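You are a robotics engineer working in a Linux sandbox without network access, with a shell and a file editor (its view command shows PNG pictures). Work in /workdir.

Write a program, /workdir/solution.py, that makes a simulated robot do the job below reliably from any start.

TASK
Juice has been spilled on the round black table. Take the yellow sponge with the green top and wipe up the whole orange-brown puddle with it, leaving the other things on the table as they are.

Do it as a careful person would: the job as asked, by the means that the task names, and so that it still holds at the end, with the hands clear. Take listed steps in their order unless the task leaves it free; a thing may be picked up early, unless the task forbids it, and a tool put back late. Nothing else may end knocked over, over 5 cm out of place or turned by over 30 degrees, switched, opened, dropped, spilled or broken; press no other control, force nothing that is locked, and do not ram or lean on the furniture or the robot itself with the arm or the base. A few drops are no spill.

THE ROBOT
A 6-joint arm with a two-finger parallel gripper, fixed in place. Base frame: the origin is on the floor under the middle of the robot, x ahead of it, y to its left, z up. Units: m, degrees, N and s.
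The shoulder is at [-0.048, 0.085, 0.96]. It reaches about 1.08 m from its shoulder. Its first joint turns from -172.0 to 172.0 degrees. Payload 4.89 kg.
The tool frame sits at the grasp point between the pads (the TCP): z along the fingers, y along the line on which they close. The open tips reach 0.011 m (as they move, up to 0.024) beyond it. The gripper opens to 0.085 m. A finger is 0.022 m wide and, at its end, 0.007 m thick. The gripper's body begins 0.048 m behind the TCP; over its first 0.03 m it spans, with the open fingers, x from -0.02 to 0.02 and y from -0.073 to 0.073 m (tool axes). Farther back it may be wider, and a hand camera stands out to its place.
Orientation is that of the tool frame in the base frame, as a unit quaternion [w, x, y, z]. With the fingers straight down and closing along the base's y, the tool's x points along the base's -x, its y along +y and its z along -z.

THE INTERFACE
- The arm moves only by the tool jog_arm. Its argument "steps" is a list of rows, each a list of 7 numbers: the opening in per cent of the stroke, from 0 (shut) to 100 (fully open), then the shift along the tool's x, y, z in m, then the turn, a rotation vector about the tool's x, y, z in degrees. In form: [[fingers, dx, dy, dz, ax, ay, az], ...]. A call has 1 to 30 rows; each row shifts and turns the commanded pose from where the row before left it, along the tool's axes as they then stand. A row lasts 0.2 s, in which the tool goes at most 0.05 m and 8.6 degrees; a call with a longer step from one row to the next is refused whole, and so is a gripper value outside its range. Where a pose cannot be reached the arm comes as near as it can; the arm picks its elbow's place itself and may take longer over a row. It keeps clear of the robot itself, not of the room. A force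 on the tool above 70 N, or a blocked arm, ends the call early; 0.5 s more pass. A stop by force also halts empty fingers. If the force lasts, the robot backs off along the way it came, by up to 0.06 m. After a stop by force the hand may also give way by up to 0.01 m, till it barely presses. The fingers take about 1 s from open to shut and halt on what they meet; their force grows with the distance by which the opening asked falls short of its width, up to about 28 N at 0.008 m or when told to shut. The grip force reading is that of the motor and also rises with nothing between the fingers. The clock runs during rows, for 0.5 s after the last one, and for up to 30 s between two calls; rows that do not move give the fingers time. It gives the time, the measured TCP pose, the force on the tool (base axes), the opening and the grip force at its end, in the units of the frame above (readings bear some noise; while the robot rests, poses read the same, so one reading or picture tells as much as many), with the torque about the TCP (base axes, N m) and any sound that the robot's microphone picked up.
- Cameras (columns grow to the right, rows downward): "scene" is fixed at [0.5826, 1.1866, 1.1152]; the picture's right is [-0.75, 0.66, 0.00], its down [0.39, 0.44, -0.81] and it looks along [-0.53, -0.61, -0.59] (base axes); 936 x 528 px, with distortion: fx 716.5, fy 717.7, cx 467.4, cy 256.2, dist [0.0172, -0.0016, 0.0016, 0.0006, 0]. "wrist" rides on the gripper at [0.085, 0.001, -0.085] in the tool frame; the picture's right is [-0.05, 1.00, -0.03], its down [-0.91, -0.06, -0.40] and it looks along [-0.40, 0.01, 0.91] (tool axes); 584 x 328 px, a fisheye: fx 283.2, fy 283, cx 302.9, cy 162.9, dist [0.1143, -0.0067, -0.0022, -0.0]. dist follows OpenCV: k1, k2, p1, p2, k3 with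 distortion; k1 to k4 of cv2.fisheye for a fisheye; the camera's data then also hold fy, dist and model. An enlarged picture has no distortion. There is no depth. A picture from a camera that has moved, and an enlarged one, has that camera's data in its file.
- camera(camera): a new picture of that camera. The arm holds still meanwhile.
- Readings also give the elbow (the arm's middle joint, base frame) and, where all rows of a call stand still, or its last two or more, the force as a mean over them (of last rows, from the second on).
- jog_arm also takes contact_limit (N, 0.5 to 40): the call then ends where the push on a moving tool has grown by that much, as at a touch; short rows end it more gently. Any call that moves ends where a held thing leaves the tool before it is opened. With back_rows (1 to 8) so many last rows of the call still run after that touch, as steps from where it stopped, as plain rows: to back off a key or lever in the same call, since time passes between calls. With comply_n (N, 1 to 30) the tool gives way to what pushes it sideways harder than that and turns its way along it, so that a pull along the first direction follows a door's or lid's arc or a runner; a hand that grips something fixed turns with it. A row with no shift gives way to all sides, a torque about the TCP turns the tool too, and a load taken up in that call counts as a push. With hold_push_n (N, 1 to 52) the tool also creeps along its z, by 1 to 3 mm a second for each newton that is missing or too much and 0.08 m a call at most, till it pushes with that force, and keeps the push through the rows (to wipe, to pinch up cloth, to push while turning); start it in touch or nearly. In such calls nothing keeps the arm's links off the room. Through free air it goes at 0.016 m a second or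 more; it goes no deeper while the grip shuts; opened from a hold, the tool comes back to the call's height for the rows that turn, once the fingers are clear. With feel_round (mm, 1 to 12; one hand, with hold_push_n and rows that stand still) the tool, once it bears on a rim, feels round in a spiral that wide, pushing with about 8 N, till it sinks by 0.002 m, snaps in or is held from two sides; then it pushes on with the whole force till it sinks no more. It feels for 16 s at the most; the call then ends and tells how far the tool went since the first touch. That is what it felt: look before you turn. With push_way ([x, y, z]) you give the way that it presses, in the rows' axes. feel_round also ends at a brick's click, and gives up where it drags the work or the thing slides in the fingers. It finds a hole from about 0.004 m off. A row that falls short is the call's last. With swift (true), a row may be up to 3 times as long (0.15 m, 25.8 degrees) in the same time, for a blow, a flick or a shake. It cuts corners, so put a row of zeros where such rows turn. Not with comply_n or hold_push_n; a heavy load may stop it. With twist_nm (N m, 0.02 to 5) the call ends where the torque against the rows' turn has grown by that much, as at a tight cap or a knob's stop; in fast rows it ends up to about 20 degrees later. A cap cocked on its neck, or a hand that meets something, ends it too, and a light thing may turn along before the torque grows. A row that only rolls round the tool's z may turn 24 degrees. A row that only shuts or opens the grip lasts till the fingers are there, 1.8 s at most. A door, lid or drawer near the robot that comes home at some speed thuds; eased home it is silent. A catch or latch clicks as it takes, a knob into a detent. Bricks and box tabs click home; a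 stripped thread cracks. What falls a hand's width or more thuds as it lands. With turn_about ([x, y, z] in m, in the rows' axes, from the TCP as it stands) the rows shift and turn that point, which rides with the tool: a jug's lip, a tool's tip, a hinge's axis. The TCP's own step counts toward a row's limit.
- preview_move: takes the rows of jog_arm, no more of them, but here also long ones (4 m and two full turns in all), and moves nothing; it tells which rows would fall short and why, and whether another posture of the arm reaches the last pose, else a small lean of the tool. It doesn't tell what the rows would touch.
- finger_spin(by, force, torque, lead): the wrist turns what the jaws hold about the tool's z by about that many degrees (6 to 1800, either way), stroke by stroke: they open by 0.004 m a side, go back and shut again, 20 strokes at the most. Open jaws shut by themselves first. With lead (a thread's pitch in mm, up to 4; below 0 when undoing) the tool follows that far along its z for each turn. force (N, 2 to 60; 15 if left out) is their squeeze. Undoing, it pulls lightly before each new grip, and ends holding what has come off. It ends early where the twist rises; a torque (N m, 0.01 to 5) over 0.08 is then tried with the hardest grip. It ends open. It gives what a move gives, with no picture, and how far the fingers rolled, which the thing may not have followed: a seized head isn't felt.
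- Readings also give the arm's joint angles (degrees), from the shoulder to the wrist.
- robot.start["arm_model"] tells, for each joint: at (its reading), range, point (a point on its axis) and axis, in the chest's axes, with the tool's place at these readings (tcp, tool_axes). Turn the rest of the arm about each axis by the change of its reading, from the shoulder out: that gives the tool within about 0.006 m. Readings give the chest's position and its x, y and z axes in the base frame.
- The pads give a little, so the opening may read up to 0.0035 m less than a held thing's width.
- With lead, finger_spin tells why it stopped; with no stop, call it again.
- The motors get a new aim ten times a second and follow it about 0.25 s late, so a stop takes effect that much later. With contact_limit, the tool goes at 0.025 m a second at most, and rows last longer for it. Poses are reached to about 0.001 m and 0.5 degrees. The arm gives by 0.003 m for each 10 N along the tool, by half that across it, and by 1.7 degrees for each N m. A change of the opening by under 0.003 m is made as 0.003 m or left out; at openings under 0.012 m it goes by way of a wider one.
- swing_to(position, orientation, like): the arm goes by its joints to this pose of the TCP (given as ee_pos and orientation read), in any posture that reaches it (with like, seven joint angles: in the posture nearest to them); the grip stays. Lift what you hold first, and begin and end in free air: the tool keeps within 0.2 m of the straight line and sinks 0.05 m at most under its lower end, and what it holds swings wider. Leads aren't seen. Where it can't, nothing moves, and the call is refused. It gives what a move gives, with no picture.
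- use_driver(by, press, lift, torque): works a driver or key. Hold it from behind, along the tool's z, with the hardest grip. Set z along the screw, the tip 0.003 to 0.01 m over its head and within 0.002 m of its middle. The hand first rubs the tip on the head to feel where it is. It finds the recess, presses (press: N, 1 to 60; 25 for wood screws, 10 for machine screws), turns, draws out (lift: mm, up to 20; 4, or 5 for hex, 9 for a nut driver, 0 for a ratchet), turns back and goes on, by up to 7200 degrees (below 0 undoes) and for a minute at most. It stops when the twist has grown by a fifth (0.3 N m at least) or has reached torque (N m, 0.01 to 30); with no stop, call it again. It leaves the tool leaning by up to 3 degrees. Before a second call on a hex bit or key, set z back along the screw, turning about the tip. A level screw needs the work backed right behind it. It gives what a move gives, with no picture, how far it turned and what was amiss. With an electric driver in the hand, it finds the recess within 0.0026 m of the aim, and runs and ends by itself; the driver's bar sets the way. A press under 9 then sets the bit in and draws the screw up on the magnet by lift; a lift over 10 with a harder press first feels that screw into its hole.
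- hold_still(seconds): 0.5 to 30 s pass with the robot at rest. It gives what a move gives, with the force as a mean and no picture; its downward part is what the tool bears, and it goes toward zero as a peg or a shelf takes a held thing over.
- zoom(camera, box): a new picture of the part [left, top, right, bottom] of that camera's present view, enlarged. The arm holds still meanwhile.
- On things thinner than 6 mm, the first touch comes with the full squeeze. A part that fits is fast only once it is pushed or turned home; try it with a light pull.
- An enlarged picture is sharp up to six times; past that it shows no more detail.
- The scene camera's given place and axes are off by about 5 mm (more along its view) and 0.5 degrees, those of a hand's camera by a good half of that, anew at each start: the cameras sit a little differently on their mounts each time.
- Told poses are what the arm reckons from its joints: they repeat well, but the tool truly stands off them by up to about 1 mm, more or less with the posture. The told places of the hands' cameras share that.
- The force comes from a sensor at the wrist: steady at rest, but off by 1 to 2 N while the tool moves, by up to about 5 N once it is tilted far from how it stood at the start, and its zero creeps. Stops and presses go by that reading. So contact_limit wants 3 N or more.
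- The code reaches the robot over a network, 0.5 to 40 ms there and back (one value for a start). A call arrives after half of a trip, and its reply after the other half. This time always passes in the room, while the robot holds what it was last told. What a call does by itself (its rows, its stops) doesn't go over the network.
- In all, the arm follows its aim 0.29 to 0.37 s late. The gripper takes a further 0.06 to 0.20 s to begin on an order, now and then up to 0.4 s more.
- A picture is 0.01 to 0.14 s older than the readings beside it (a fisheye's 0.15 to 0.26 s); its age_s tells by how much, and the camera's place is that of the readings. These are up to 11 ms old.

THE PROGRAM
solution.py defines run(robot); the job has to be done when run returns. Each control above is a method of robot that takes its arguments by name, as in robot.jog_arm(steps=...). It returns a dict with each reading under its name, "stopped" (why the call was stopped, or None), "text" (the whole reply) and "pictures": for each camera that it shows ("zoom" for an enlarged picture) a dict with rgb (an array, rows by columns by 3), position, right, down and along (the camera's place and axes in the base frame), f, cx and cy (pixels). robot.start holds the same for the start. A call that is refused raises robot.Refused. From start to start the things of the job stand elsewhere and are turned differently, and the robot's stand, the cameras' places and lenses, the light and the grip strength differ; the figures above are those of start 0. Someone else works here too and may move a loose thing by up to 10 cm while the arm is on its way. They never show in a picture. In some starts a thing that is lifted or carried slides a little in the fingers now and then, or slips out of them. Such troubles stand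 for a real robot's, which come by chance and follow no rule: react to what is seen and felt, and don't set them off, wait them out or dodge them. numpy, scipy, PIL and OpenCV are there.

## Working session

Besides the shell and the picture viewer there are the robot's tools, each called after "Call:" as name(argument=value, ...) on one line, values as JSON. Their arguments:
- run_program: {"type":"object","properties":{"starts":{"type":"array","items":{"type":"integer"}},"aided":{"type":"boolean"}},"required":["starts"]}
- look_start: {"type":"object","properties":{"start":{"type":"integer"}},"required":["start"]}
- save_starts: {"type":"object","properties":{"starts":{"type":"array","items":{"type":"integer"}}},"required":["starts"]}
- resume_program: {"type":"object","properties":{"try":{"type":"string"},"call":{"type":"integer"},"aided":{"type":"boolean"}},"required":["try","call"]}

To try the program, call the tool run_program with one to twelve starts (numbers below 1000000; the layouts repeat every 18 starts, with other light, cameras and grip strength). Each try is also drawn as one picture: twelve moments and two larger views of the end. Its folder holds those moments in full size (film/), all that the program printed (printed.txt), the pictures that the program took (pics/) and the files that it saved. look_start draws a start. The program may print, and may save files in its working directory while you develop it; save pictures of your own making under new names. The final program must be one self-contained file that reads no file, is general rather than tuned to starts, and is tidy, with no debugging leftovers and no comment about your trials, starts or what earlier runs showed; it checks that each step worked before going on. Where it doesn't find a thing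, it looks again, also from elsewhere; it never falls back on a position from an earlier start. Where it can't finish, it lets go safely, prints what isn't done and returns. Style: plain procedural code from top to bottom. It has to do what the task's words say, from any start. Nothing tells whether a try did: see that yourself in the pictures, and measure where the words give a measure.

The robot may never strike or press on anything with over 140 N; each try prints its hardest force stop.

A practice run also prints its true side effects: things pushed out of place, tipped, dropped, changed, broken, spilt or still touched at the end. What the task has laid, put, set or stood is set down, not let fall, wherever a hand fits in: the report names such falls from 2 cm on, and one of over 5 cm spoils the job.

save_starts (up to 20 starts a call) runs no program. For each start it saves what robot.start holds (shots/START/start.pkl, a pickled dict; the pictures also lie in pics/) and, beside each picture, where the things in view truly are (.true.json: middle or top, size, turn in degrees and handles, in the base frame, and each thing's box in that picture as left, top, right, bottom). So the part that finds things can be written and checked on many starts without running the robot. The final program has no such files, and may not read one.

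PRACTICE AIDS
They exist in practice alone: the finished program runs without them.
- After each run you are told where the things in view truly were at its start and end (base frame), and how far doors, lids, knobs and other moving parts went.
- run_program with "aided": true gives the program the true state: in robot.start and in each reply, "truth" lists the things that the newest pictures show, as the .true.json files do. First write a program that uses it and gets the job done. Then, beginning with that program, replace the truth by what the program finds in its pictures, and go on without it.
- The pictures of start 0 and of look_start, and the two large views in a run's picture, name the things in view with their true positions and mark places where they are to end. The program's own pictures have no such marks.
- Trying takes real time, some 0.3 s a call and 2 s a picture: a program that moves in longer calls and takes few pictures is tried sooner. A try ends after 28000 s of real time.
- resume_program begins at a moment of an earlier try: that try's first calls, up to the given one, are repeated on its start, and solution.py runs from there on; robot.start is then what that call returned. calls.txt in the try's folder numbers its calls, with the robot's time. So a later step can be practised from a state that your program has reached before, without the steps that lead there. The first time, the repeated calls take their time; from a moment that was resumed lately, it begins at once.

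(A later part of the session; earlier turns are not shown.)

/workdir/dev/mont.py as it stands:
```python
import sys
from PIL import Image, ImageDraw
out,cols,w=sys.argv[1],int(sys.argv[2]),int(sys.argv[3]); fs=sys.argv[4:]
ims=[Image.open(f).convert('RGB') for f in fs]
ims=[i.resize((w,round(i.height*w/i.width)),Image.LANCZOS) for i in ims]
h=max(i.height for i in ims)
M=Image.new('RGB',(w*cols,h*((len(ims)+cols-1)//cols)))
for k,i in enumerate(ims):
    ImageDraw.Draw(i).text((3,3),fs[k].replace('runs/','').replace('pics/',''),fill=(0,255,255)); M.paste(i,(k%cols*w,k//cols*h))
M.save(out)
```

Call:
run_program(starts=[18,19,21,23,20,27,34,25,29,31,36,37])

```text
start 18: the program ran to its end; ended at 216 s after 102 calls; force stops 0; side effects: none; picture: runs/019_start18/film.png
truly, at the start (base frame, m): sponge middle [0.285, 0.808, 0.572]
truly, at the end (base frame, m): sponge middle [0.284, 0.807, 0.572]; tube cap middle [0.088, 0.677, 0.634], turned -20.0 degrees; drinking glass middle [-0.119, 0.757, 0.619], turned -30.0 degrees; vitamin tube middle [0.088, 0.677, 0.597], turned -20.0 degrees; sweet bag middle [-0.082, 0.876, 0.611], turned -15.0 degrees; felt fox middle [-0.116, 0.944, 0.597], turned -10.0 degrees
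The fault: ['miss', -0.035, 0]
The juice is wiped up and the sponge is back on the table.

start 19: the program ran to its end; ended at 216 s after 94 calls; force stops 0; side effects: none; picture: runs/019_start19/film.png
truly, at the start (base frame, m): sponge middle [0.214, 0.943, 0.557]; tube cap middle [0.037, 0.645, 0.619], turned -20.0 degrees; vitamin tube middle [0.037, 0.645, 0.581], turned -20.0 degrees; drinking glass middle [-0.17, 0.726, 0.603], turned -30.0 degrees; appointment card middle [0.108, 0.742, 0.541], turned -15.0 degrees
truly, at the end (base frame, m): sponge middle [0.215, 0.942, 0.557]; sweet bag middle [-0.133, 0.844, 0.595], turned -15.0 degrees; appointment card middle [0.108, 0.742, 0.541], turned -15.0 degrees; tube cap middle [0.037, 0.645, 0.619], turned -20.0 degrees; felt fox middle [-0.167, 0.912, 0.581], turned -10.0 degrees; vitamin tube middle [0.037, 0.645, 0.581], turned -20.0 degrees; drinking glass middle [-0.17, 0.726, 0.603], turned -30.0 degrees; round table middle [0.04, 0.786, 0.265], turned -10.0 degrees; black dish middle [-0.423, 0.935, 0.721], turned 7.0 degrees
The fault: ['miss', 0.035, 0]
The juice is wiped up and the sponge is back on the table.

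start 21: the program ran to its end; ended at 205 s after 95 calls; force stops 0; side effects: none; picture: runs/019_start21/film.png
truly, at the start (base frame, m): sponge middle [0.381, 0.855, 0.562]; tube cap middle [0.157, 0.626, 0.624], turned -25.0 degrees
truly, at the end (base frame, m): sponge middle [0.379, 0.854, 0.562]; sweet bag middle [0.008, 0.842, 0.601], turned -20.0 degrees; felt fox middle [-0.019, 0.913, 0.587], turned -15.0 degrees; appointment card middle [0.237, 0.716, 0.546], turned -20.0 degrees; tube cap middle [0.157, 0.626, 0.624], turned -25.0 degrees; drinking glass middle [-0.041, 0.727, 0.609], turned -35.0 degrees; vitamin tube middle [0.157, 0.626, 0.587], turned -25.0 degrees; round table middle [0.174, 0.766, 0.271], turned -15.0 degrees; black dish middle [-0.237, 0.978, 0.727], turned -29.0 degrees
The fault: ['miss', 0, -0.06]
The juice is wiped up and the sponge is back on the table.

start 23: the program ran to its end; ended at 162 s after 74 calls; force stops 0; side effects: none; picture: runs/019_start23/film.png
truly, at the start (base frame, m): sponge middle [0.29, 0.854, 0.567]
truly, at the end (base frame, m): sponge middle [0.254, 0.858, 0.567]; sweet bag middle [-0.062, 0.84, 0.606], turned -15.0 degrees; appointment card middle [0.178, 0.736, 0.551], turned -15.0 degrees; tube cap middle [0.106, 0.639, 0.629], turned -20.0 degrees; felt fox middle [-0.095, 0.908, 0.592], turned -10.0 degrees; vitamin tube middle [0.106, 0.639, 0.592], turned -20.0 degrees; drinking glass middle [-0.1, 0.722, 0.613], turned -30.0 degrees; round table middle [0.11, 0.78, 0.276], turned -10.0 degrees
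The fault: ['place', -0.1, 0.02, 83]
The juice is wiped up and the sponge is back on the table.

start 20: the program ran to its end; ended at 204 s after 83 calls; force stops 0; side effects: none; picture: runs/019_start20/film.png
truly, at the start (base frame, m): sponge middle [0.414, 0.752, 0.574]; drinking glass middle [0.019, 0.682, 0.62], turned -41.0 degrees; tube cap middle [0.208, 0.564, 0.635], turned -31.0 degrees; vitamin tube middle [0.208, 0.564, 0.598], turned -31.0 degrees; sweet bag middle [0.078, 0.791, 0.612], turned -26.0 degrees; felt fox middle [0.058, 0.864, 0.598], turned -21.0 degrees; appointment card middle [0.295, 0.646, 0.558], turned -26.0 degrees; round table middle [0.237, 0.702, 0.282], turned -21.0 degrees
truly, at the end (base frame, m): sponge middle [0.397, 0.778, 0.574]; sweet bag middle [0.078, 0.791, 0.612], turned -26.0 degrees; felt fox middle [0.058, 0.864, 0.598], turned -21.0 degrees; appointment card middle [0.295, 0.646, 0.558], turned -26.0 degrees; tube cap middle [0.208, 0.564, 0.635], turned -31.0 degrees; vitamin tube middle [0.208, 0.564, 0.598], turned -31.0 degrees; drinking glass middle [0.019, 0.682, 0.62], turned -41.0 degrees; round table middle [0.237, 0.702, 0.282], turned -21.0 degrees
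The fault: ['place', -0.08, 0.06, 40]
The juice is wiped up and the sponge is back on the table.

start 27: the program ran to its end; ended at 173 s after 80 calls; force stops 0; side effects: none; picture: runs/019_start27/film.png
truly, at the start (base frame, m): sponge middle [0.288, 0.802, 0.559]; tube cap middle [0.09, 0.673, 0.621], turned -21.0 degrees; drinking glass middle [-0.115, 0.758, 0.605], turned -31.0 degrees; vitamin tube middle [0.09, 0.673, 0.583], turned -21.0 degrees; sweet bag middle [-0.075, 0.876, 0.597], turned -16.0 degrees; appointment card middle [0.163, 0.769, 0.543], turned -16.0 degrees; felt fox middle [-0.108, 0.945, 0.583], turned -11.0 degrees
truly, at the end (base frame, m): sponge middle [0.207, 0.774, 0.559]; tube cap middle [0.09, 0.673, 0.621], turned -21.0 degrees; drinking glass middle [-0.115, 0.758, 0.605], turned -31.0 degrees; vitamin tube middle [0.09, 0.673, 0.583], turned -21.0 degrees; sweet bag middle [-0.075, 0.876, 0.597], turned -16.0 degrees; appointment card middle [0.165, 0.769, 0.543], turned -15.0 degrees; felt fox middle [-0.108, 0.945, 0.583], turned -11.0 degrees
The fault: ['place', -0.09, -0.035, 70]
The juice is wiped up and the sponge is back on the table.

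start 34: the program ran to its end; ended at 172 s after 78 calls; force stops 0; side effects: none; picture: runs/019_start34/film.png
truly, at the start (base frame, m): sponge middle [0.275, 0.778, 0.562]
truly, at the end (base frame, m): sponge middle [0.208, 0.709, 0.562]; tube cap middle [0.084, 0.66, 0.624], turned -20.0 degrees; drinking glass middle [-0.122, 0.744, 0.608], turned -30.0 degrees; vitamin tube middle [0.084, 0.66, 0.587], turned -20.0 degrees; sweet bag middle [-0.083, 0.862, 0.601], turned -15.0 degrees; appointment card middle [0.155, 0.757, 0.546], turned -16.0 degrees; felt fox middle [-0.116, 0.93, 0.587], turned -10.0 degrees
The fault: ['place', -0.07, -0.07, 60]
The juice is wiped up and the sponge is back on the table.

start 25: the program ran to its end; ended at 159 s after 76 calls; force stops 0; side effects: none; picture: runs/019_start25/film.png
truly, at the start (base frame, m): sponge middle [0.384, 0.88, 0.558]; tube cap middle [0.168, 0.64, 0.62], turned -23.0 degrees; vitamin tube middle [0.168, 0.64, 0.583], turned -23.0 degrees; drinking glass middle [-0.034, 0.734, 0.604], turned -33.0 degrees; appointment card middle [0.244, 0.733, 0.542], turned -18.0 degrees
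truly, at the end (base frame, m): sponge middle [0.405, 0.877, 0.558]; sweet bag middle [0.011, 0.85, 0.597], turned -18.0 degrees; felt fox middle [-0.018, 0.92, 0.583], turned -13.0 degrees; appointment card middle [0.244, 0.733, 0.542], turned -18.0 degrees; tube cap middle [0.168, 0.64, 0.62], turned -23.0 degrees; vitamin tube middle [0.168, 0.64, 0.583], turned -23.0 degrees; drinking glass middle [-0.034, 0.734, 0.604], turned -33.0 degrees; round table middle [0.179, 0.78, 0.267], turned -13.0 degrees; black dish middle [-0.224, 0.99, 0.722], turned -12.0 degrees
The fault: ['place', 0.025, 0.0, 70]
The juice is wiped up and the sponge is back on the table.

start 29: the program ran to its end; ended at 25 s after 19 calls; force stops 0; side effects: sponge was laid on the spill, not wiped over it; picture: runs/019_start29/film.png
truly, at the start (base frame, m): sponge middle [0.333, 0.821, 0.564]; drinking glass middle [-0.061, 0.692, 0.61], turned -32.0 degrees; tube cap middle [0.144, 0.604, 0.625], turned -22.0 degrees; vitamin tube middle [0.144, 0.604, 0.588], turned -22.0 degrees; sweet bag middle [-0.019, 0.809, 0.602], turned -17.0 degrees; felt fox middle [-0.051, 0.878, 0.588], turned -12.0 degrees; appointment card middle [0.217, 0.699, 0.548], turned -17.0 degrees; flower pot middle [-0.463, 0.761, 0.79], turned -42.0 degrees
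truly, at the end (base frame, m): sponge middle [0.333, 0.821, 0.564]; tube cap middle [0.144, 0.604, 0.625], turned -22.0 degrees; drinking glass middle [-0.061, 0.692, 0.61], turned -32.0 degrees; sweet bag middle [-0.019, 0.809, 0.602], turned -17.0 degrees; vitamin tube middle [0.144, 0.604, 0.588], turned -22.0 degrees; appointment card middle [0.217, 0.699, 0.548], turned -17.0 degrees; felt fox middle [-0.051, 0.878, 0.588], turned -12.0 degrees; round table middle [0.151, 0.745, 0.272], turned -12.0 degrees
The fault: ['lost']
The wiping is not finished: the sponge was not found lying on the table.

start 31: the program ran to its end; ended at 169 s after 73 calls; force stops 0; side effects: none; picture: runs/019_start31/film.png
truly, at the start (base frame, m): sponge middle [0.486, 0.761, 0.57]; tube cap middle [0.236, 0.622, 0.632], turned -32.0 degrees; vitamin tube middle [0.236, 0.622, 0.595], turned -32.0 degrees; appointment card middle [0.326, 0.702, 0.554], turned -27.0 degrees; drinking glass middle [0.051, 0.745, 0.617], turned -42.0 degrees
truly, at the end (base frame, m): sponge middle [0.485, 0.763, 0.57]; sweet bag middle [0.112, 0.853, 0.609], turned -27.0 degrees; felt fox middle [0.094, 0.926, 0.595], turned -22.0 degrees; appointment card middle [0.326, 0.702, 0.554], turned -27.0 degrees; tube cap middle [0.236, 0.622, 0.632], turned -32.0 degrees; vitamin tube middle [0.236, 0.622, 0.595], turned -32.0 degrees; drinking glass middle [0.051, 0.745, 0.617], turned -42.0 degrees; round table middle [0.268, 0.759, 0.279], turned -22.0 degrees
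The fault: ['stroke', 1, 0.6]
The juice is wiped up and the sponge is back on the table.

start 36: the program ran to its end; ended at 181 s after 79 calls; force stops 0; side effects: none; picture: runs/019_start36/film.png
truly, at the start (base frame, m): sponge middle [0.285, 0.808, 0.573]; tube cap middle [0.088, 0.677, 0.634], turned -20.0 degrees; drinking glass middle [-0.119, 0.757, 0.619], turned -30.0 degrees; vitamin tube middle [0.088, 0.677, 0.597], turned -20.0 degrees; sweet bag middle [-0.082, 0.876, 0.611], turned -15.0 degrees; appointment card middle [0.158, 0.774, 0.557], turned -15.0 degrees; felt fox middle [-0.116, 0.944, 0.597], turned -10.0 degrees; round table middle [0.09, 0.818, 0.281], turned -10.0 degrees
truly, at the end (base frame, m): sponge middle [0.284, 0.81, 0.573]; tube cap middle [0.088, 0.677, 0.634], turned -20.0 degrees; drinking glass middle [-0.119, 0.757, 0.619], turned -30.0 degrees; vitamin tube middle [0.088, 0.677, 0.597], turned -20.0 degrees; sweet bag middle [-0.082, 0.876, 0.611], turned -15.0 degrees; felt fox middle [-0.116, 0.944, 0.597], turned -10.0 degrees; appointment card middle [0.158, 0.774, 0.557], turned -15.0 degrees
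The fault: ['stroke', 1, 1.0]
The juice is wiped up and the sponge is back on the table.

start 37: the program ran to its end; ended at 191 s after 79 calls; force stops 0; side effects: none; picture: runs/019_start37/film.png
truly, at the start (base frame, m): sponge middle [0.214, 0.943, 0.566]; tube cap middle [0.037, 0.645, 0.627], turned -20.0 degrees; vitamin tube middle [0.037, 0.645, 0.59], turned -20.0 degrees; appointment card middle [0.108, 0.742, 0.55], turned -15.0 degrees; drinking glass middle [-0.17, 0.726, 0.612], turned -30.0 degrees; round table middle [0.04, 0.786, 0.274], turned -10.0 degrees
truly, at the end (base frame, m): sponge middle [0.191, 0.962, 0.566]; sweet bag middle [-0.133, 0.844, 0.604], turned -15.0 degrees; felt fox middle [-0.167, 0.912, 0.59], turned -10.0 degrees; appointment card middle [0.108, 0.742, 0.55], turned -15.0 degrees; tube cap middle [0.037, 0.645, 0.627], turned -20.0 degrees; vitamin tube middle [0.037, 0.645, 0.59], turned -20.0 degrees; drinking glass middle [-0.17, 0.726, 0.612], turned -30.0 degrees; round table middle [0.04, 0.786, 0.274], turned -10.0 degrees
The fault: ['place', -0.09, 0.02, 110]
The juice is wiped up and the sponge is back on the table.
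```

```bash
cd /workdir && ls && cp main.py solution.py && wc -l solution.py && cat solution.py | sed -n 1,400p
```

```text
data
dev
main.py
pics
runs
shots
solution.py
start0
723 solution.py
"""Wipe the spilt juice off the round table with the sponge.

The cameras map the table top and the fingertips feel its height. The hand
takes the sponge by its waist, leaning outward for reach, rubs it to and fro
over the puddle, puts it back and looks whether any juice is left.

A heading is the direction (degrees, base frame) in which the fingers lean.
A place is a pair of a point (x, y) and a heading.
The table's "z" is its height for the arm; "seen_z" is the height at which the
wrist camera, with its mounting error, sees it. Its "juice", "spill", "things"
and "tall" are masks over its "grid" of points.
"""
import cv2
import numpy as np
from scipy import ndimage
from scipy.spatial.transform import Rotation

SPONGE_LENGTH, SPONGE_WIDTH, SPONGE_HEIGHT = 0.094, 0.0645, 0.032
GREEN_LAYER = 0.005           # thickness of the sponge's green top
TRULY_GREEN = 0.14            # more greenness than a colour cast lends to white
CELL = 0.002                  # side of a cell of the table map

OPEN, HOLD, NUDGE = 100, 54, 35  # openings, per cent
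LEAN, NUDGE_LEAN, LOOK_LEAN = 22, 35, 10
GRIP_HEIGHT = 0.030           # heights of the TCP over the table
LOWEST_HEIGHT = 0.026
TOUCH_HEIGHT = 0.037
CARRY_HEIGHT = 0.052
CLEAR_HEIGHT = 0.20

WIPE_FORCE = 5.5
WIPE_STEP = 0.008             # way per row while wiping
PASSES = 5                    # strokes along each lane
ATTEMPTS = 10

# Ground plans (along, across the heading) of the sponge with the fingertips,
# and of the hand and its camera, which pass over flat things.
SOLE = np.array([(u, v) for u in np.linspace(-0.047, 0.047, 7) for v in np.linspace(-0.032, 0.032, 5)]
                + [(0, -0.05), (0, 0.05)])
HAND = np.array([(u, v) for u in np.linspace(-0.14, 0.06, 11) for v in (-0.03, 0, 0.03)]
                + [(u, v) for u in (-0.05, -0.025, 0) for v in (-0.075, -0.05, 0.05, 0.075)])


# ---------------------------------------------------------------- geometry

def axes(heading):
    """Rows: the level unit vectors along and to the left of a heading."""
    c, s = np.cos(np.radians(heading)), np.sin(np.radians(heading))
    return np.array([[c, s], [-s, c]])


def bearing(vector):
    return np.degrees(np.arctan2(vector[1], vector[0]))


def nearest_way(line, heading):
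    """Of the two headings along a line, the one nearer to the given heading."""
    return heading + (line - heading + 90) % 180 - 90


def attitude(heading, lean):
    return Rotation.from_euler("ZXY", [heading + 180, 180, -lean], degrees=True)


def grid_about(centre, half):
    ticks = np.arange(-half, half, CELL)
    return np.dstack(np.meshgrid(centre[0] + ticks, centre[1] + ticks))


def grow(mask, cells):
    kernel = cv2.getStructuringElement(cv2.MORPH_ELLIPSE, (2 * cells + 1, 2 * cells + 1))
    return cv2.dilate(mask.astype(np.uint8), kernel) > 0


def shrink(mask, cells):
    return ~grow(~mask, cells)


def blobs(mask, least):
    """The connected parts of a mask with at least so many cells, largest first."""
    _, labels, stats, _ = cv2.connectedComponentsWithStats(mask.astype(np.uint8))
    areas = stats[:, cv2.CC_STAT_AREA]
    return [labels == i for i in 1 + np.argsort(-areas[1:]) if areas[i] >= least]


# --------------------------------------------------------------------- arm

def measure_links(start):
    """The arm's pivot and link lengths, from the robot's own model."""
    model = start["arm_model"]
    point, axis = np.array(model["point"]), np.array(model["axis"])
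    upper, fore = (np.linalg.norm(np.cross(point[j] - point[i], axis[1])) for i, j in ((1, 3), (3, 4)))
    return {"pivot": start["chest position"] + point[0] @ np.array(start["chest axes"]),
            "stretch": upper + fore,
            "side": (point[5] - point[0]) @ axis[1],
            "wrist": abs((point[6] - point[5]) @ axis[5]),
            "hand": (model["tcp"] - point[5]) @ axis[6]}


def outward(arm, xy):
    return bearing(xy - arm["links"]["pivot"][:2])


def in_reach(arm, place, z, lean=LEAN, spare=0.006):
    """Whether the TCP gets to this place with the elbow still a little bent."""
    links = arm["links"]
    fingers = attitude(place[1], lean).apply([0, 0, 1])
    wrist = np.r_[place[0], z] - links["hand"] * fingers - links["pivot"]
    skew = np.degrees(np.arcsin(np.clip(links["side"] / np.linalg.norm(wrist[:2]), -1, 1)))
    across = np.r_[axes(bearing(wrist) - skew)[1], 0]
    link = np.cross(fingers, across)
    forearm_end = wrist - links["side"] * across - links["wrist"] * link / np.linalg.norm(link)
    return np.linalg.norm(forearm_end) < links["stretch"] - spare


def pose(arm):
    w, x, y, z = arm["now"]["orientation"]
    return np.array(arm["now"]["ee_pos"]), Rotation.from_quat([x, y, z, w])


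def hand_heading(arm):
    return bearing(pose(arm)[1].apply([-1, 0, 0]))


def holding(arm):
    return arm["opening"] == HOLD and arm["now"]["grasp_force"] > 1.5


def jog(arm, rows, **options):
    """Run rows, then rest for steady readings. True if nothing stopped them."""
    rows = [[float(v) for v in (arm["opening"], *row)] for row in rows + [np.zeros(6)] * 2]
    for first in range(0, len(rows), 30):
        arm["now"] = arm["robot"].jog_arm(steps=rows[first:first + 30], **options)
        if arm["now"]["stopped"]:
            return False
    return True


def move(arm, points, goal=None, step=0.04, **options):
    """Go straight from point to point, turning to the goal attitude on the first leg."""
    here, turned = pose(arm)
    goal = turned if goal is None else goal
    rows = []
    for point in np.atleast_2d(points):
        turn = (turned.inv() * goal).as_rotvec(degrees=True)
        count = int(max(np.linalg.norm(point - here) / step, np.linalg.norm(turn) / 8)) + 1
        for _ in range(count):
            rows.append(np.r_[turned.inv().apply(point - here), turn] / count)
            turned = turned * Rotation.from_rotvec(turn / count, degrees=True)
        here = point
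    return jog(arm, rows, **options)


def move_to_height(arm, z, **options):
    return move(arm, np.r_[pose(arm)[0][:2], z], **options)


def set_opening(arm, opening):
    arm["opening"] = opening
    jog(arm, [np.zeros(6)])


def travel(arm, table, point, goal):
    """Take the empty hand to a pose by a way that is clear of all on the table."""
    here = pose(arm)[0]
    level = table["z"] + CLEAR_HEIGHT
    free = here[2] > level - 0.01 or move_to_height(arm, level)
    if not (free and move(arm, [np.r_[point[:2], max(point[2], level)], point], goal)):
        raise RuntimeError(f"the arm was stopped on its way ({arm['now']['stopped']})")


# ---------------------------------------------------------------- pictures

def project(picture, points):
    """Base-frame points to pixels."""
    offset = points - picture["position"]
    x, y, z = (offset @ picture[name] for name in ("right", "down", "along"))
    k = picture["dist"]
    if picture["model"] == "fisheye":
        radius = np.hypot(x, y) + 1e-9
        angle = np.arctan2(radius, z)
        scale = angle * np.polyval([*k[::-1], 1], np.minimum(angle, 1.5) ** 2) / radius
        u, v = x * scale, y * scale
    else:
        x, y = (np.clip(side / np.maximum(z, 1e-6), -2, 2) for side in (x, y))
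        square = x * x + y * y
        scale = np.polyval([k[4], k[1], k[0], 1], np.minimum(square, 2))
        u = x * scale + 2 * k[2] * x * y + k[3] * (square + 2 * x * x)
        v = y * scale + 2 * k[3] * x * y + k[2] * (square + 2 * y * y)
    return np.stack([picture["cx"] + picture["f"] * u, picture["cy"] + picture["fy"] * v], -1)


def slopes(picture, pixels):
    """How far the pixels' rays run in x and y for each metre that they sink."""
    matrix = np.array([[picture["f"], 0, picture["cx"]], [0, picture["fy"], picture["cy"]], [0, 0, 1]])
    lens = cv2.fisheye if picture["model"] == "fisheye" else cv2
    flat = lens.undistortPoints(pixels.astype(float)[:, None], matrix, np.array(picture["dist"], float))[:, 0]
    rays = flat @ np.array([picture["right"], picture["down"]]) + picture["along"]
    return rays[:, :2] / np.maximum(-rays[:, 2:], 0.01)


def silhouette(picture, corners):
    mask = np.zeros(picture["rgb"].shape[:2], np.uint8)
    cv2.fillConvexPoly(mask, cv2.convexHull(project(picture, np.array(corners)).astype(np.int32)), 1)
    return mask > 0


def take_picture(arm, camera):
    """A picture with its tints (log red/green, log green/blue, log brightness) and the fingers' mask."""
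    picture = dict(arm["robot"].camera(camera=camera)["pictures"][camera])
    red, green, blue = cv2.split(np.log(cv2.GaussianBlur(picture["rgb"].astype(np.float32), (0, 0), 0.8) + 6))
    picture["tints"] = np.dstack([red - green, green - blue, (red + green + blue) / 3])
    picture["fingers"] = np.zeros(red.shape, bool)
    if camera == "wrist":
        here, turned = pose(arm)
        profile = ((0.036, 0.018), (0.058, 0.018), (0.08, -0.035), (0.08, -0.07), (0, -0.07), (0, -0.045))
        for side in (-1, 1):
            for part in (profile[:4], profile[2:]):
                corners = [(x, side * y, z) for x in (-0.017, 0.017) for y, z in (*part, (0.036, -0.025))]
                picture["fingers"] |= silhouette(picture, here + turned.apply(corners))
    return picture


def top_view(picture, grid, z, sponge=None):
    """The picture's tints laid on a level plane, and where neither fingers nor sponge hide that plane."""
    hidden = picture["fingers"]
    if sponge:
        rim = sponge_corners(sponge, 0.005)
        hidden = hidden | silhouette(picture, [(*xy, z + h) for xy in rim for h in (0, SPONGE_HEIGHT + 0.003)])
    pixels = project(picture, np.dstack([grid, np.full(grid.shape[:2], z)])).astype(np.float32)
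    tints = cv2.remap(picture["tints"], pixels, None, cv2.INTER_LINEAR, borderMode=cv2.BORDER_REPLICATE)
    return tints, cv2.remap((~hidden).astype(np.uint8), pixels, None, cv2.INTER_NEAREST) > 0


def look_from_two_sides(arm, table, target, height, swing=0):
    """Two wrist pictures of a point of the table, taken side by side."""
    heading = outward(arm, target) + swing
    pictures = []
    for side in (-1, 1):
        xy = target + np.array([0.055 - 0.42 * height, side * (0.25 * height + 0.02)]) @ axes(heading)
        travel(arm, table, np.r_[xy, table["z"] + height], attitude(heading, LOOK_LEAN))
        pictures.append(take_picture(arm, "wrist"))
    return pictures


# ---------------------------------------------------------- finding things

def sponge_corners(sponge, margin):
    half = np.array([SPONGE_LENGTH, SPONGE_WIDTH]) / 2 + margin
    return sponge["xy"] + (half * [(1, 1), (1, -1), (-1, -1), (-1, 1)]) @ axes(sponge["line"])


def greenness(tints):
    return np.minimum(-tints[..., 0], tints[..., 1])


def outline(mask):
    contours, _ = cv2.findContours(mask.astype(np.uint8), cv2.RETR_EXTERNAL, cv2.CHAIN_APPROX_NONE)
    return max(contours, key=len)[:, 0]


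def find_sponge(picture, table_z=None):
    """The green patch most like the sponge's top, or None. Its size tells the height that it stands on."""
    green, found = greenness(picture["tints"]), []
    for level in (0.02, 0.07, 0.13, 0.2, 0.28):
        for patch in blobs(grow(shrink(green > level, 2), 2), 250):
            if patch[[0, -1]].any() or patch[:, [0, -1]].any() or np.median(green[patch]) < TRULY_GREEN:
                continue
            rim = slopes(picture, outline(patch)).astype(np.float32)
            box = cv2.boxPoints(cv2.minAreaRect(rim))
            line = bearing(max(box[1] - box[0], box[2] - box[1], key=np.linalg.norm))
            normals = np.r_[axes(line), -axes(line)]
            sides = (rim @ normals.T).max(0)
            length, width = sides[:2] + sides[2:]
            lower = GREEN_LAYER * (sides < 0)  # a side that faces the camera shows its lower edge
            depth = (SPONGE_LENGTH + SPONGE_WIDTH - sides @ lower) / sides.sum()
            z = picture["position"][2] - depth - SPONGE_HEIGHT
            misfit = (abs(np.log(length / width * SPONGE_WIDTH / SPONGE_LENGTH))
                      + 3 * max(0, 0.95 - cv2.contourArea(rim) / (length * width)))
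            if misfit < 0.25 and (z > 0.2 if table_z is None else abs(z - table_z) < 0.02 + 0.12 * depth):
                xy = picture["position"][:2] + sides * (depth + lower) @ normals / 2
                found.append({"xy": xy, "line": line, "z": z, "misfit": misfit})
    return min(found, key=lambda sponge: sponge["misfit"], default=None)


def find_sponge_on(pictures, z):
    """The sponge in the best of these pictures, placed on a table of known height, or None."""
    found = []
    for picture in pictures:
        sponge = find_sponge(picture, z)
        if sponge:
            eye, above = picture["position"][:2], picture["position"][2] - SPONGE_HEIGHT
            found.append({**sponge, "z": z, "xy": eye + (sponge["xy"] - eye) * (above - z) / (above - sponge["z"])})
    return min(found, key=lambda sponge: sponge["misfit"], default=None)


def same_pose(seen, sponge):
    return (seen is not None and np.linalg.norm(seen["xy"] - sponge["xy"]) < 0.02
            and abs(nearest_way(seen["line"], sponge["line"]) - sponge["line"]) < 15)


def find_rim(picture, inside, z):
    """Centre and radius of the round edge that encloses a point at this height, or None."""
    grid = grid_about(inside, 0.64)
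    tints, seen = top_view(picture, grid, z)
    dy, dx = np.gradient(cv2.GaussianBlur(tints * np.float32([2000, 2000, 1000]), (0, 0), 1.5), axis=(0, 1))
    edge = (cv2.Canny(dx.astype(np.int16), dy.astype(np.int16), 40, 80, L2gradient=True) > 0) & shrink(seen, 4)
    sine, cosine = (cv2.GaussianBlur(part.sum(-1), (0, 0), 3)[edge] for part in (2 * dx * dy, dx * dx - dy * dy))
    angles = np.arctan2(sine, cosine) / 2
    points, normals = grid[edge], np.c_[np.cos(angles), np.sin(angles)]
    peaks = []
    for radius in np.arange(0.22, 0.38, 0.008):
        centres = np.r_[points + radius * normals, points - radius * normals]
        centres = centres[np.linalg.norm(centres - inside, axis=1) < radius]
        votes, xs, ys = np.histogram2d(*centres.T, bins=160, range=np.c_[inside - 0.4, inside + 0.4])
        votes = cv2.GaussianBlur(votes, (0, 0), 1.5)
        i, j = np.unravel_index(votes.argmax(), votes.shape)
        peaks.append((votes[i, j], radius, np.array([xs[i:i + 2].mean(), ys[j:j + 2].mean()])))
    _, radius, centre = max(peaks, key=lambda peak: peak[0])
    for tolerance in (0.012, 0.006, 0.004):
        spokes = np.linalg.norm(points - centre, axis=1)
        radial = abs(((points - centre) * normals).sum(1)) > 0.99 * spokes
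        rim = points[radial & (abs(spokes - radius) < tolerance)]
        if len(rim) * CELL < 1.3 * radius:
            return None
        centre = np.linalg.lstsq(np.c_[2 * rim, np.ones(len(rim))], (rim ** 2).sum(1), rcond=None)[0][:2]
        radius = np.linalg.norm(rim - centre, axis=1).mean()
    return centre, radius


def find_table(arm):
    """The round table that the sponge lies on. If no camera shows it, the raised hand looks about."""
    lookout = pose(arm)[0] + [0, 0, 0.15]
    ahead = outward(arm, lookout[:2])
    for swing in (None, 0, 45, -45, -90, 0, 90):
        if swing is not None:
            point = lookout + np.r_[0.12 * axes(ahead + swing)[0], 0]
            if not move(arm, point, attitude(ahead + swing, LEAN)):
                break
        for camera in ("scene", "wrist"):
            picture = take_picture(arm, camera)
            sponge = find_sponge(picture)
            rim = sponge and find_rim(picture, sponge["xy"], sponge["z"])
            if rim:
                grid = grid_about(rim[0], 0.42)
                return {"centre": rim[0], "radius": rim[1], "z": sponge["z"],
                        "grid": grid, "spill": np.zeros(grid.shape[:2], bool)}
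    raise RuntimeError("no round table with the sponge on it was found")


def on_table(table, xy, margin):
    return np.linalg.norm(xy - table["centre"], axis=-1) < table["radius"] - margin


def matching_height(table, pictures):
    """The height at which two pictures of the table top agree best."""
    grid = table["grid"][::2, ::2]
    inside = on_table(table, grid, 0.03)

    def mismatch(z):
        (first, seen_first), (second, seen_second) = (top_view(picture, grid, z) for picture in pictures)
        change = (first - second) * np.float32([2, 2, 1])
        change -= cv2.GaussianBlur(change, (0, 0), 5)
        return abs(change[inside & seen_first & seen_second]).mean()

    rough = min(table["z"] + np.arange(-0.09, 0.091, 0.006), key=mismatch)
    return min(rough + np.arange(-0.005, 0.0051, 0.001), key=mismatch)


def table_views(table, pictures, sponge, area):
    """Top views whose tints are relative to the table's own within an area."""
    views = []
    for picture in pictures:
        tints, seen = top_view(picture, table["grid"], table["seen_z"], sponge)
        seen &= on_table(table, table["grid"], 0.012)
        views.append((tints - np.median(tints[seen & area], axis=0), seen))
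    return views


def like_juice(red, yellow, light):
    return (red > 0.05) & (yellow > 0.04) & (red + yellow > 0.24)


def like_film(red, yellow, light):
    """Warmer than the table. So are the table's own mottles, but they are darker as well."""
    return (red > 0.04) & (yellow > 0.02) & (red + yellow > 0.11) & (light > -0.07)


def unlike_table(red, yellow, light):
    return (np.hypot(red, yellow) > 0.2) | (light > 0.8)


def in_all_views(views, test):
    """Cells that pass a test of their tints in every view that shows them, and in any."""
    passed = np.any([seen & test(*cv2.split(tints)) for tints, seen in views], axis=0)
    failed = np.any([seen & ~test(*cv2.split(tints)) for tints, seen in views], axis=0)
    return passed & ~failed, passed


def split_by_height(shared, anywhere, least):
```

```bash
cd /workdir && cat solution.py | sed -n 400,800p
```

```text
def split_by_height(shared, anywhere, least):
    """Flat and tall marks. A tall thing's pictures stray from its foot, to another side in each view."""
    flat, tall = np.zeros_like(shared), np.zeros_like(shared)
    for mark in blobs(shared, least):
        mark = ndimage.binary_fill_holes(mark)
        if anywhere[grow(mark, 5) & ~grow(mark, 3)].mean() < 0.1:
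            flat |= mark
        else:
            tall |= mark
    return flat, tall


def map_table(table, pictures, sponge):
    """Note where there is juice, where other things are, and which of those are tall."""
    views = table_views(table, pictures, sponge, True)
    table["juice"], _ = split_by_height(*in_all_views(views, like_juice), 6)
    shared, anywhere = in_all_views(views, unlike_table)
    dry = ~grow(table["juice"], 3) & ~grow(table["spill"], 10)
    flat, table["tall"] = split_by_height(shrink(grow(shared & dry, 2), 2), anywhere & dry, 25)
    table["things"] = flat | table["tall"]


def survey(arm, table, want_puddle=False):
    """Map the table from above and return the sponge, looking from other sides where needed."""
    for swing, height in ((0, 0.4), (25, 0.34), (-25, 0.34), (0, 0.28)):
        pictures = look_from_two_sides(arm, table, table["centre"], height, swing)
        table["seen_z"] = matching_height(table, pictures)
        rim = find_rim(pictures[0], table["centre"], table["seen_z"])
        sponge = find_sponge_on(pictures, table["seen_z"])
        if rim and sponge:
            table["centre"], table["radius"] = rim
            map_table(table, pictures, sponge)
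            if not want_puddle or blobs(table["juice"], 100):
                return sponge
    raise RuntimeError("the puddle was not found" if sponge else "the sponge was not found lying on the table")


def covered_by(table, sponge):
    local = (table["grid"] - sponge["xy"]) @ axes(sponge["line"]).T
    return (abs(local) < [SPONGE_LENGTH / 2, SPONGE_WIDTH / 2]).all(-1)


def whole_puddle(table, sponge):
    """The largest pool with the drops about it and what the sponge may hide of it."""
    puddle = table["juice"] & grow(blobs(table["juice"], 1)[0], 30)
    under = covered_by(table, sponge) & grow(puddle, 25)
    return puddle | under if (puddle & grow(under, 5)).sum() > 30 else puddle


def juice_left(arm, table):
    """Look closely for drops or a thin film about the spill, and see that the sponge lies on the table."""
    spill = table["spill"]
    pictures = look_from_two_sides(arm, table, table["grid"][spill].mean(0), CLEAR_HEIGHT)
    sponge = find_sponge_on(pictures, table["seen_z"]) or survey(arm, table)
    area = grow(spill, 35) & ~grow(table["things"], 6) & ~grow(table["tall"], 25)
    views = [(cv2.medianBlur(tints, 3), shrink(seen, 2)) for tints, seen in table_views(table, pictures, sponge, area)]
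    film, _ = in_all_views(views, like_film)
    return np.any([np.zeros_like(spill), *blobs(film & area, 4)], axis=0)


# ---------------------------------------------------------------- planning

def room_maps(table, keep_off):
    """Signed distances to what the sponge has to keep off, and to the tall things, which the hand has to."""
    return [CELL * (ndimage.distance_transform_edt(~mask) - ndimage.distance_transform_edt(mask))
            if mask.any() else np.ones(mask.shape) for mask in (keep_off, table["tall"])]


def clearance(table, room, place):
    """The smallest gap that the sponge and the hand have at a place."""
    gaps = []
    for plan, distances in zip((SOLE, HAND), room):
        cells = np.rint((place[0] + plan @ axes(place[1]) - table["grid"][0, 0]) / CELL).astype(int)
        columns, rows = np.clip(cells, 0, len(distances) - 1).T
        gaps.append(distances[rows, columns].min())
    return min(gaps)


def free_place(arm, table, wish, avoid, gap, turns=(0,), spare=0.006):
    """The free and reachable place on the table that is nearest to the wished one."""
    room = room_maps(table, table["things"] | avoid)
    ticks = np.arange(-50, 51) * 0.005
    changes = np.stack(np.meshgrid(ticks, ticks, turns), -1).reshape(-1, 3)
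    for change in changes[np.argsort(np.linalg.norm(changes * [1, 1, 0.001], axis=1))]:
        place = wish[0] + change[:2], wish[1] + change[2]
        if (on_table(table, place[0], 0.045) and clearance(table, room, place) > gap
                and in_reach(arm, place, table["z"] + GRIP_HEIGHT, spare=spare)):
            return place
    raise RuntimeError("there is no free place on the table")


def plan_grasp(arm, table, sponge, spare=0.006):
    """The place from which the fingers take the sponge by its waist, or None if it is out of reach."""
    out = outward(arm, sponge["xy"])
    off = (nearest_way(sponge["line"], hand_heading(arm)) - out + 180) % 360 - 180
    places = []
    for angle in (off, off - np.copysign(180, off)):
        for short, skew in ((0, 0), (0.006, 6)):
            place = sponge["xy"] - short * axes(out + angle)[0], out + angle - np.clip(angle, -skew, skew)
            if abs(angle) < 115 and in_reach(arm, place, table["z"] + GRIP_HEIGHT, spare=spare):
                places.append(place)
    room = room_maps(table, table["tall"])
    return max(places, key=lambda place: min(clearance(table, room, place), 0.02), default=None)


def plan_strokes(arm, table, dirty):
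    """A heading, and lanes across it (pairs of ends) along which the sponge sweeps all the dirty area."""
    points = table["grid"][dirty]
    room = room_maps(table, table["things"])
    plans = []
    for margin in (0.022, 0.014, 0.006):
        for turn in (0, 15, -15, 30, -30, 45, -45, 60, -60):
            heading = outward(arm, points.mean(0)) + turn
            local = points @ axes(heading).T
            middle = (local.min(0) + local.max(0)) / 2
            half = np.maximum(np.ptp(local, axis=0) / 2 + margin - [SPONGE_LENGTH / 2, 0.005], [0.005, 0.03])
            offsets = np.linspace(-half[0], half[0], int(2 * half[0] / 0.06) + 2)
            lanes = (middle + [[(u, -half[1]), (u, half[1])] for u in offsets]) @ axes(heading)
            spots = np.linspace(lanes[:, 0], lanes[:, 1], 7).reshape(-1, 2)
            if all(on_table(table, xy, 0.015) and in_reach(arm, (xy, heading), table["z"] + GRIP_HEIGHT)
                   for xy in spots):
                plans.append((min(0.012, *(clearance(table, room, (xy, heading)) for xy in spots)), heading, lanes))
    gap, heading, lanes = max(plans, key=lambda plan: plan[0], default=(-np.inf, None, None))
    if gap < -0.01:
        raise RuntimeError("the juice is out of reach or hemmed in by other things")
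    return heading, lanes


# ------------------------------------------------------------------- steps

def feel_table(arm, table, sponge):
    """Touch a bare spot with the fingertips and note the table's height. True if it agrees with the pictures."""
    wish = table["centre"], outward(arm, table["centre"])
    taken = table["juice"] | table["spill"] | covered_by(table, sponge)
    xy, heading = free_place(arm, table, wish, taken, 0.012, spare=0.02)
    travel(arm, table, np.r_[xy, table["seen_z"] + 0.065], attitude(heading, LEAN))
    touched = not move_to_height(arm, table["seen_z"] - 0.01, step=0.0027, contact_limit=4)
    here, turned = pose(arm)
    z = here[2] + turned.apply([0.011, 0, 0.011])[2]
    move_to_height(arm, here[2] + 0.03, step=0.015)
    if not touched or abs(z - table["seen_z"]) > 0.02:
        return False
    table["z"] = z
    return True


def press(arm, force, unloaded, first, lowest):
    """Sink to a first height, then in small steps till the hand bears with this force. Returns the force reached."""
    z = first
    for _ in range(12):
        move_to_height(arm, z, step=0.005)
        load, z = arm["now"]["wrist_force"][2] - unloaded, pose(arm)[0][2]
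        if load > force - 0.7 or z < lowest + 0.001:
            break
        z = max(lowest, z - np.clip((force - load) / 800, 0.0015, 0.005))
    return load


def look_at_sponge(arm, table, place):
    travel(arm, table, np.r_[place[0] - 0.03 * axes(place[1])[0], table["z"] + 0.12], attitude(place[1], LEAN))
    return find_sponge(take_picture(arm, "wrist"), table["seen_z"])


def draw_nearer(arm, table, sponge):
    """Slide a sponge that is too far out to be gripped into reach, with the fingertips on its far half.

    Each pull is shorter than the way that would tip the sponge over.
    """
    set_opening(arm, NUDGE)
    top, bite, before = table["z"] + SPONGE_HEIGHT, 0.018, None
    for _ in range(8):
        out = outward(arm, sponge["xy"])
        sponge = look_at_sponge(arm, table, (sponge["xy"], out))
        if sponge is None or plan_grasp(arm, table, sponge, spare=0.018):
            break
        if before is not None and np.linalg.norm(sponge["xy"] - before) < 0.01:
            bite = min(bite + 0.005, 0.03)
        before = sponge["xy"]
        goal, _ = free_place(arm, table, (before, nearest_way(sponge["line"], out)), table["juice"], 0.005, spare=0.03)
        pull = 0.03 * axes(bearing(goal - before))[0]
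        spots = [before + reach * axes(out)[0] for reach in np.linspace(bite, 0, 7)]
        spots = [xy for xy in spots if in_reach(arm, (xy, out), top + 0.017, NUDGE_LEAN, 0.002)]
        if not spots:
            raise RuntimeError("the sponge is out of reach")
        move(arm, np.r_[spots[0], top + 0.04], attitude(out, NUDGE_LEAN), step=0.02)
        if press(arm, 4, arm["now"]["wrist_force"][2], top + 0.023, top + 0.01) > 1.5:
            move(arm, pose(arm)[0] + np.r_[pull, 0], step=0.005)
        move_to_height(arm, top + 0.07, step=0.01)
    set_opening(arm, OPEN)


def close_in(arm, table, sponge):
    """Look at the sponge from near by and from just above. Returns it as last seen, or None if it has gone."""
    place = plan_grasp(arm, table, sponge)
    if place is None:
        return sponge
    seen = look_at_sponge(arm, table, place)
    if not same_pose(seen, sponge):
        return None
    if not move(arm, np.r_[place[0], table["z"] + 0.075], attitude(place[1], LEAN), step=0.02):
        return None
    last = find_sponge(take_picture(arm, "wrist"), table["seen_z"])
    return last if same_pose(last, seen) else None


def seat_in_hand(arm):
    """How far the held sponge's near end shows behind the TCP, or None if the fingers hold no sponge."""
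    if not holding(arm):
        return None
    here, behind = pose(arm)[0], np.arange(0, 0.1, 0.001)
    strip = here[:2] + np.dstack(np.meshgrid(-behind, np.linspace(-0.01, 0.01, 21))) @ axes(hand_heading(arm))
    green = greenness(top_view(take_picture(arm, "wrist"), strip, here[2])[0]).mean(0)
    return behind[green > green.max() / 2].max() if green.max() > TRULY_GREEN else None


def pick_up(arm, table, place):
    """Grip the sponge and lift it off the table. Returns its seat in the hand, or None."""
    xy, goal = place[0], attitude(place[1], LEAN)
    for _ in range(3):
        move(arm, np.r_[xy, table["z"] + 0.06], goal, step=0.015)
        unloaded = np.array(arm["now"]["wrist_torque"])
        if move(arm, np.r_[xy, table["z"] + GRIP_HEIGHT], goal, step=0.004, contact_limit=3):
            set_opening(arm, HOLD)
            move_to_height(arm, table["z"] + CARRY_HEIGHT, step=0.008)
            seat = seat_in_hand(arm)
            return seat if seat and 0.035 < seat < 0.08 else None
        # A finger came down on the sponge: the torque tells to which side to step.
        along, left = axes(place[1])
        xy = xy + 0.008 * left * np.sign((arm["now"]["wrist_torque"] - unloaded)[:2] @ along)
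        move_to_height(arm, table["z"] + 0.06, step=0.015)
    return None


def carry(arm, table, place):
    """Bring the sponge over a place, low unless something tall is in the way. True if it is still held."""
    here = pose(arm)[0]
    turn = (hand_heading(arm) - place[1] + 180) % 360 - 180
    room = room_maps(table, table["tall"])
    way = zip(np.linspace(here[:2], place[0], 15), np.linspace(place[1] + turn, place[1], 15))
    gaps = [clearance(table, room, passed) for passed in way]
    low = table["z"] + CARRY_HEIGHT
    level = low if min(gaps) >= min(0.015, gaps[0], gaps[-1]) else table["z"] + CLEAR_HEIGHT
    return (move_to_height(arm, level, step=0.012)
            and move(arm, [np.r_[place[0], level], np.r_[place[0], low]], attitude(place[1], LEAN), step=0.02)
            and holding(arm))


def wipe(arm, table, dirty, seat):
    """Rub the sponge over the dirty area. True if it bore on the table and kept its seat throughout."""
    heading, lanes = plan_strokes(arm, table, dirty)
    if not carry(arm, table, (lanes[0][0], heading)):
        return False
    unloaded, lowest = arm["now"]["wrist_force"][2], table["z"] + LOWEST_HEIGHT
    load = press(arm, WIPE_FORCE, unloaded, table["z"] + TOUCH_HEIGHT, lowest)
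    z = pose(arm)[0][2]
    for stroke, lane in enumerate(list(lanes) * PASSES):
        if load < 1.5 or not holding(arm):
            return False
        z = max(lowest, z + np.clip((load - WIPE_FORCE) / 2500, -0.002, 0.002))
        ends = lane[::-1] if stroke % 2 else lane
        if not move(arm, np.c_[ends, [z, z]], attitude(heading, LEAN), step=WIPE_STEP):
            return False
        load = arm["now"]["wrist_force"][2] - unloaded
    move_to_height(arm, table["z"] + CARRY_HEIGHT, step=0.008)
    seat_after = seat_in_hand(arm)
    return seat_after is not None and abs(seat_after - seat) < 0.015


def let_go(arm, table):
    """Set down whatever the fingers hold, open them and raise the hand."""
    if holding(arm):
        move_to_height(arm, table["z"] + CARRY_HEIGHT, step=0.015)
        press(arm, 3, arm["now"]["wrist_force"][2], table["z"] + TOUCH_HEIGHT, table["z"] + GRIP_HEIGHT)
    set_opening(arm, OPEN)
    move_to_height(arm, max(pose(arm)[0][2], table["z"] + CLEAR_HEIGHT), step=0.02)


def clean_table(arm, table):
    """Wipe till no juice shows. Whenever a step fails, go on from a fresh look at the table."""
    sponge = survey(arm, table, want_puddle=True)
    table["spill"] = dirty = whole_puddle(table, sponge)
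    wiped, home = False, None
    for attempt in range(ATTEMPTS):
        if attempt:
            sponge = survey(arm, table)
            dirty = dirty | (table["juice"] & grow(table["spill"], 35))
        sponge = feel_table(arm, table, sponge) and close_in(arm, table, sponge)
        if not sponge:
            continue
        place = plan_grasp(arm, table, sponge)
        lying = sponge["xy"], nearest_way(sponge["line"], place[1] if place else outward(arm, sponge["xy"]))
        if place is None:
            home = home or lying
            draw_nearer(arm, table, sponge)
            continue

        seat = pick_up(arm, table, place)
        back_home = False
        if seat:
            home = home or lying
            wiped = wiped or wipe(arm, table, dirty, seat)
            rest = free_place(arm, table, home, table["spill"], -0.003, turns=(0, 10, -10, 20, -20))
            back_home = holding(arm) and carry(arm, table, rest)
        let_go(arm, table)

        if wiped and back_home:
            dirty = juice_left(arm, table)
            if not dirty.any():
                return
            wiped = False
    raise RuntimeError("the sponge is not back in its place" if wiped else "juice is left on the table")


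def run(robot):
    arm = {"robot": robot, "now": robot.start, "opening": OPEN, "links": measure_links(robot.start)}
    table = None
    try:
        table = find_table(arm)
        clean_table(arm, table)
        print("The juice is wiped up and the sponge is back on the table.")
    except (RuntimeError, robot.Refused) as trouble:
        if table:
            let_go(arm, table)
        print(f"The wiping is not finished: {trouble}.")
```

```bash
cd /workdir && ls runs | grep ^019 && python3 dev/mont.py pics/z019.png 4 480 $(for r in $(ls runs | grep ^019); do ls runs/$r/pics/*wrist.png | tail -1; done) && diff main.py solution.py && python3 -m pyflakes solution.py; python3 -c "import ast;ast.parse(open('solution.py').read())"
```

```text
019_start18
019_start19
019_start20
019_start21
019_start23
019_start25
019_start27
019_start29
019_start31
019_start34
019_start36
019_start37
python3.13: No module named pyflakes
```

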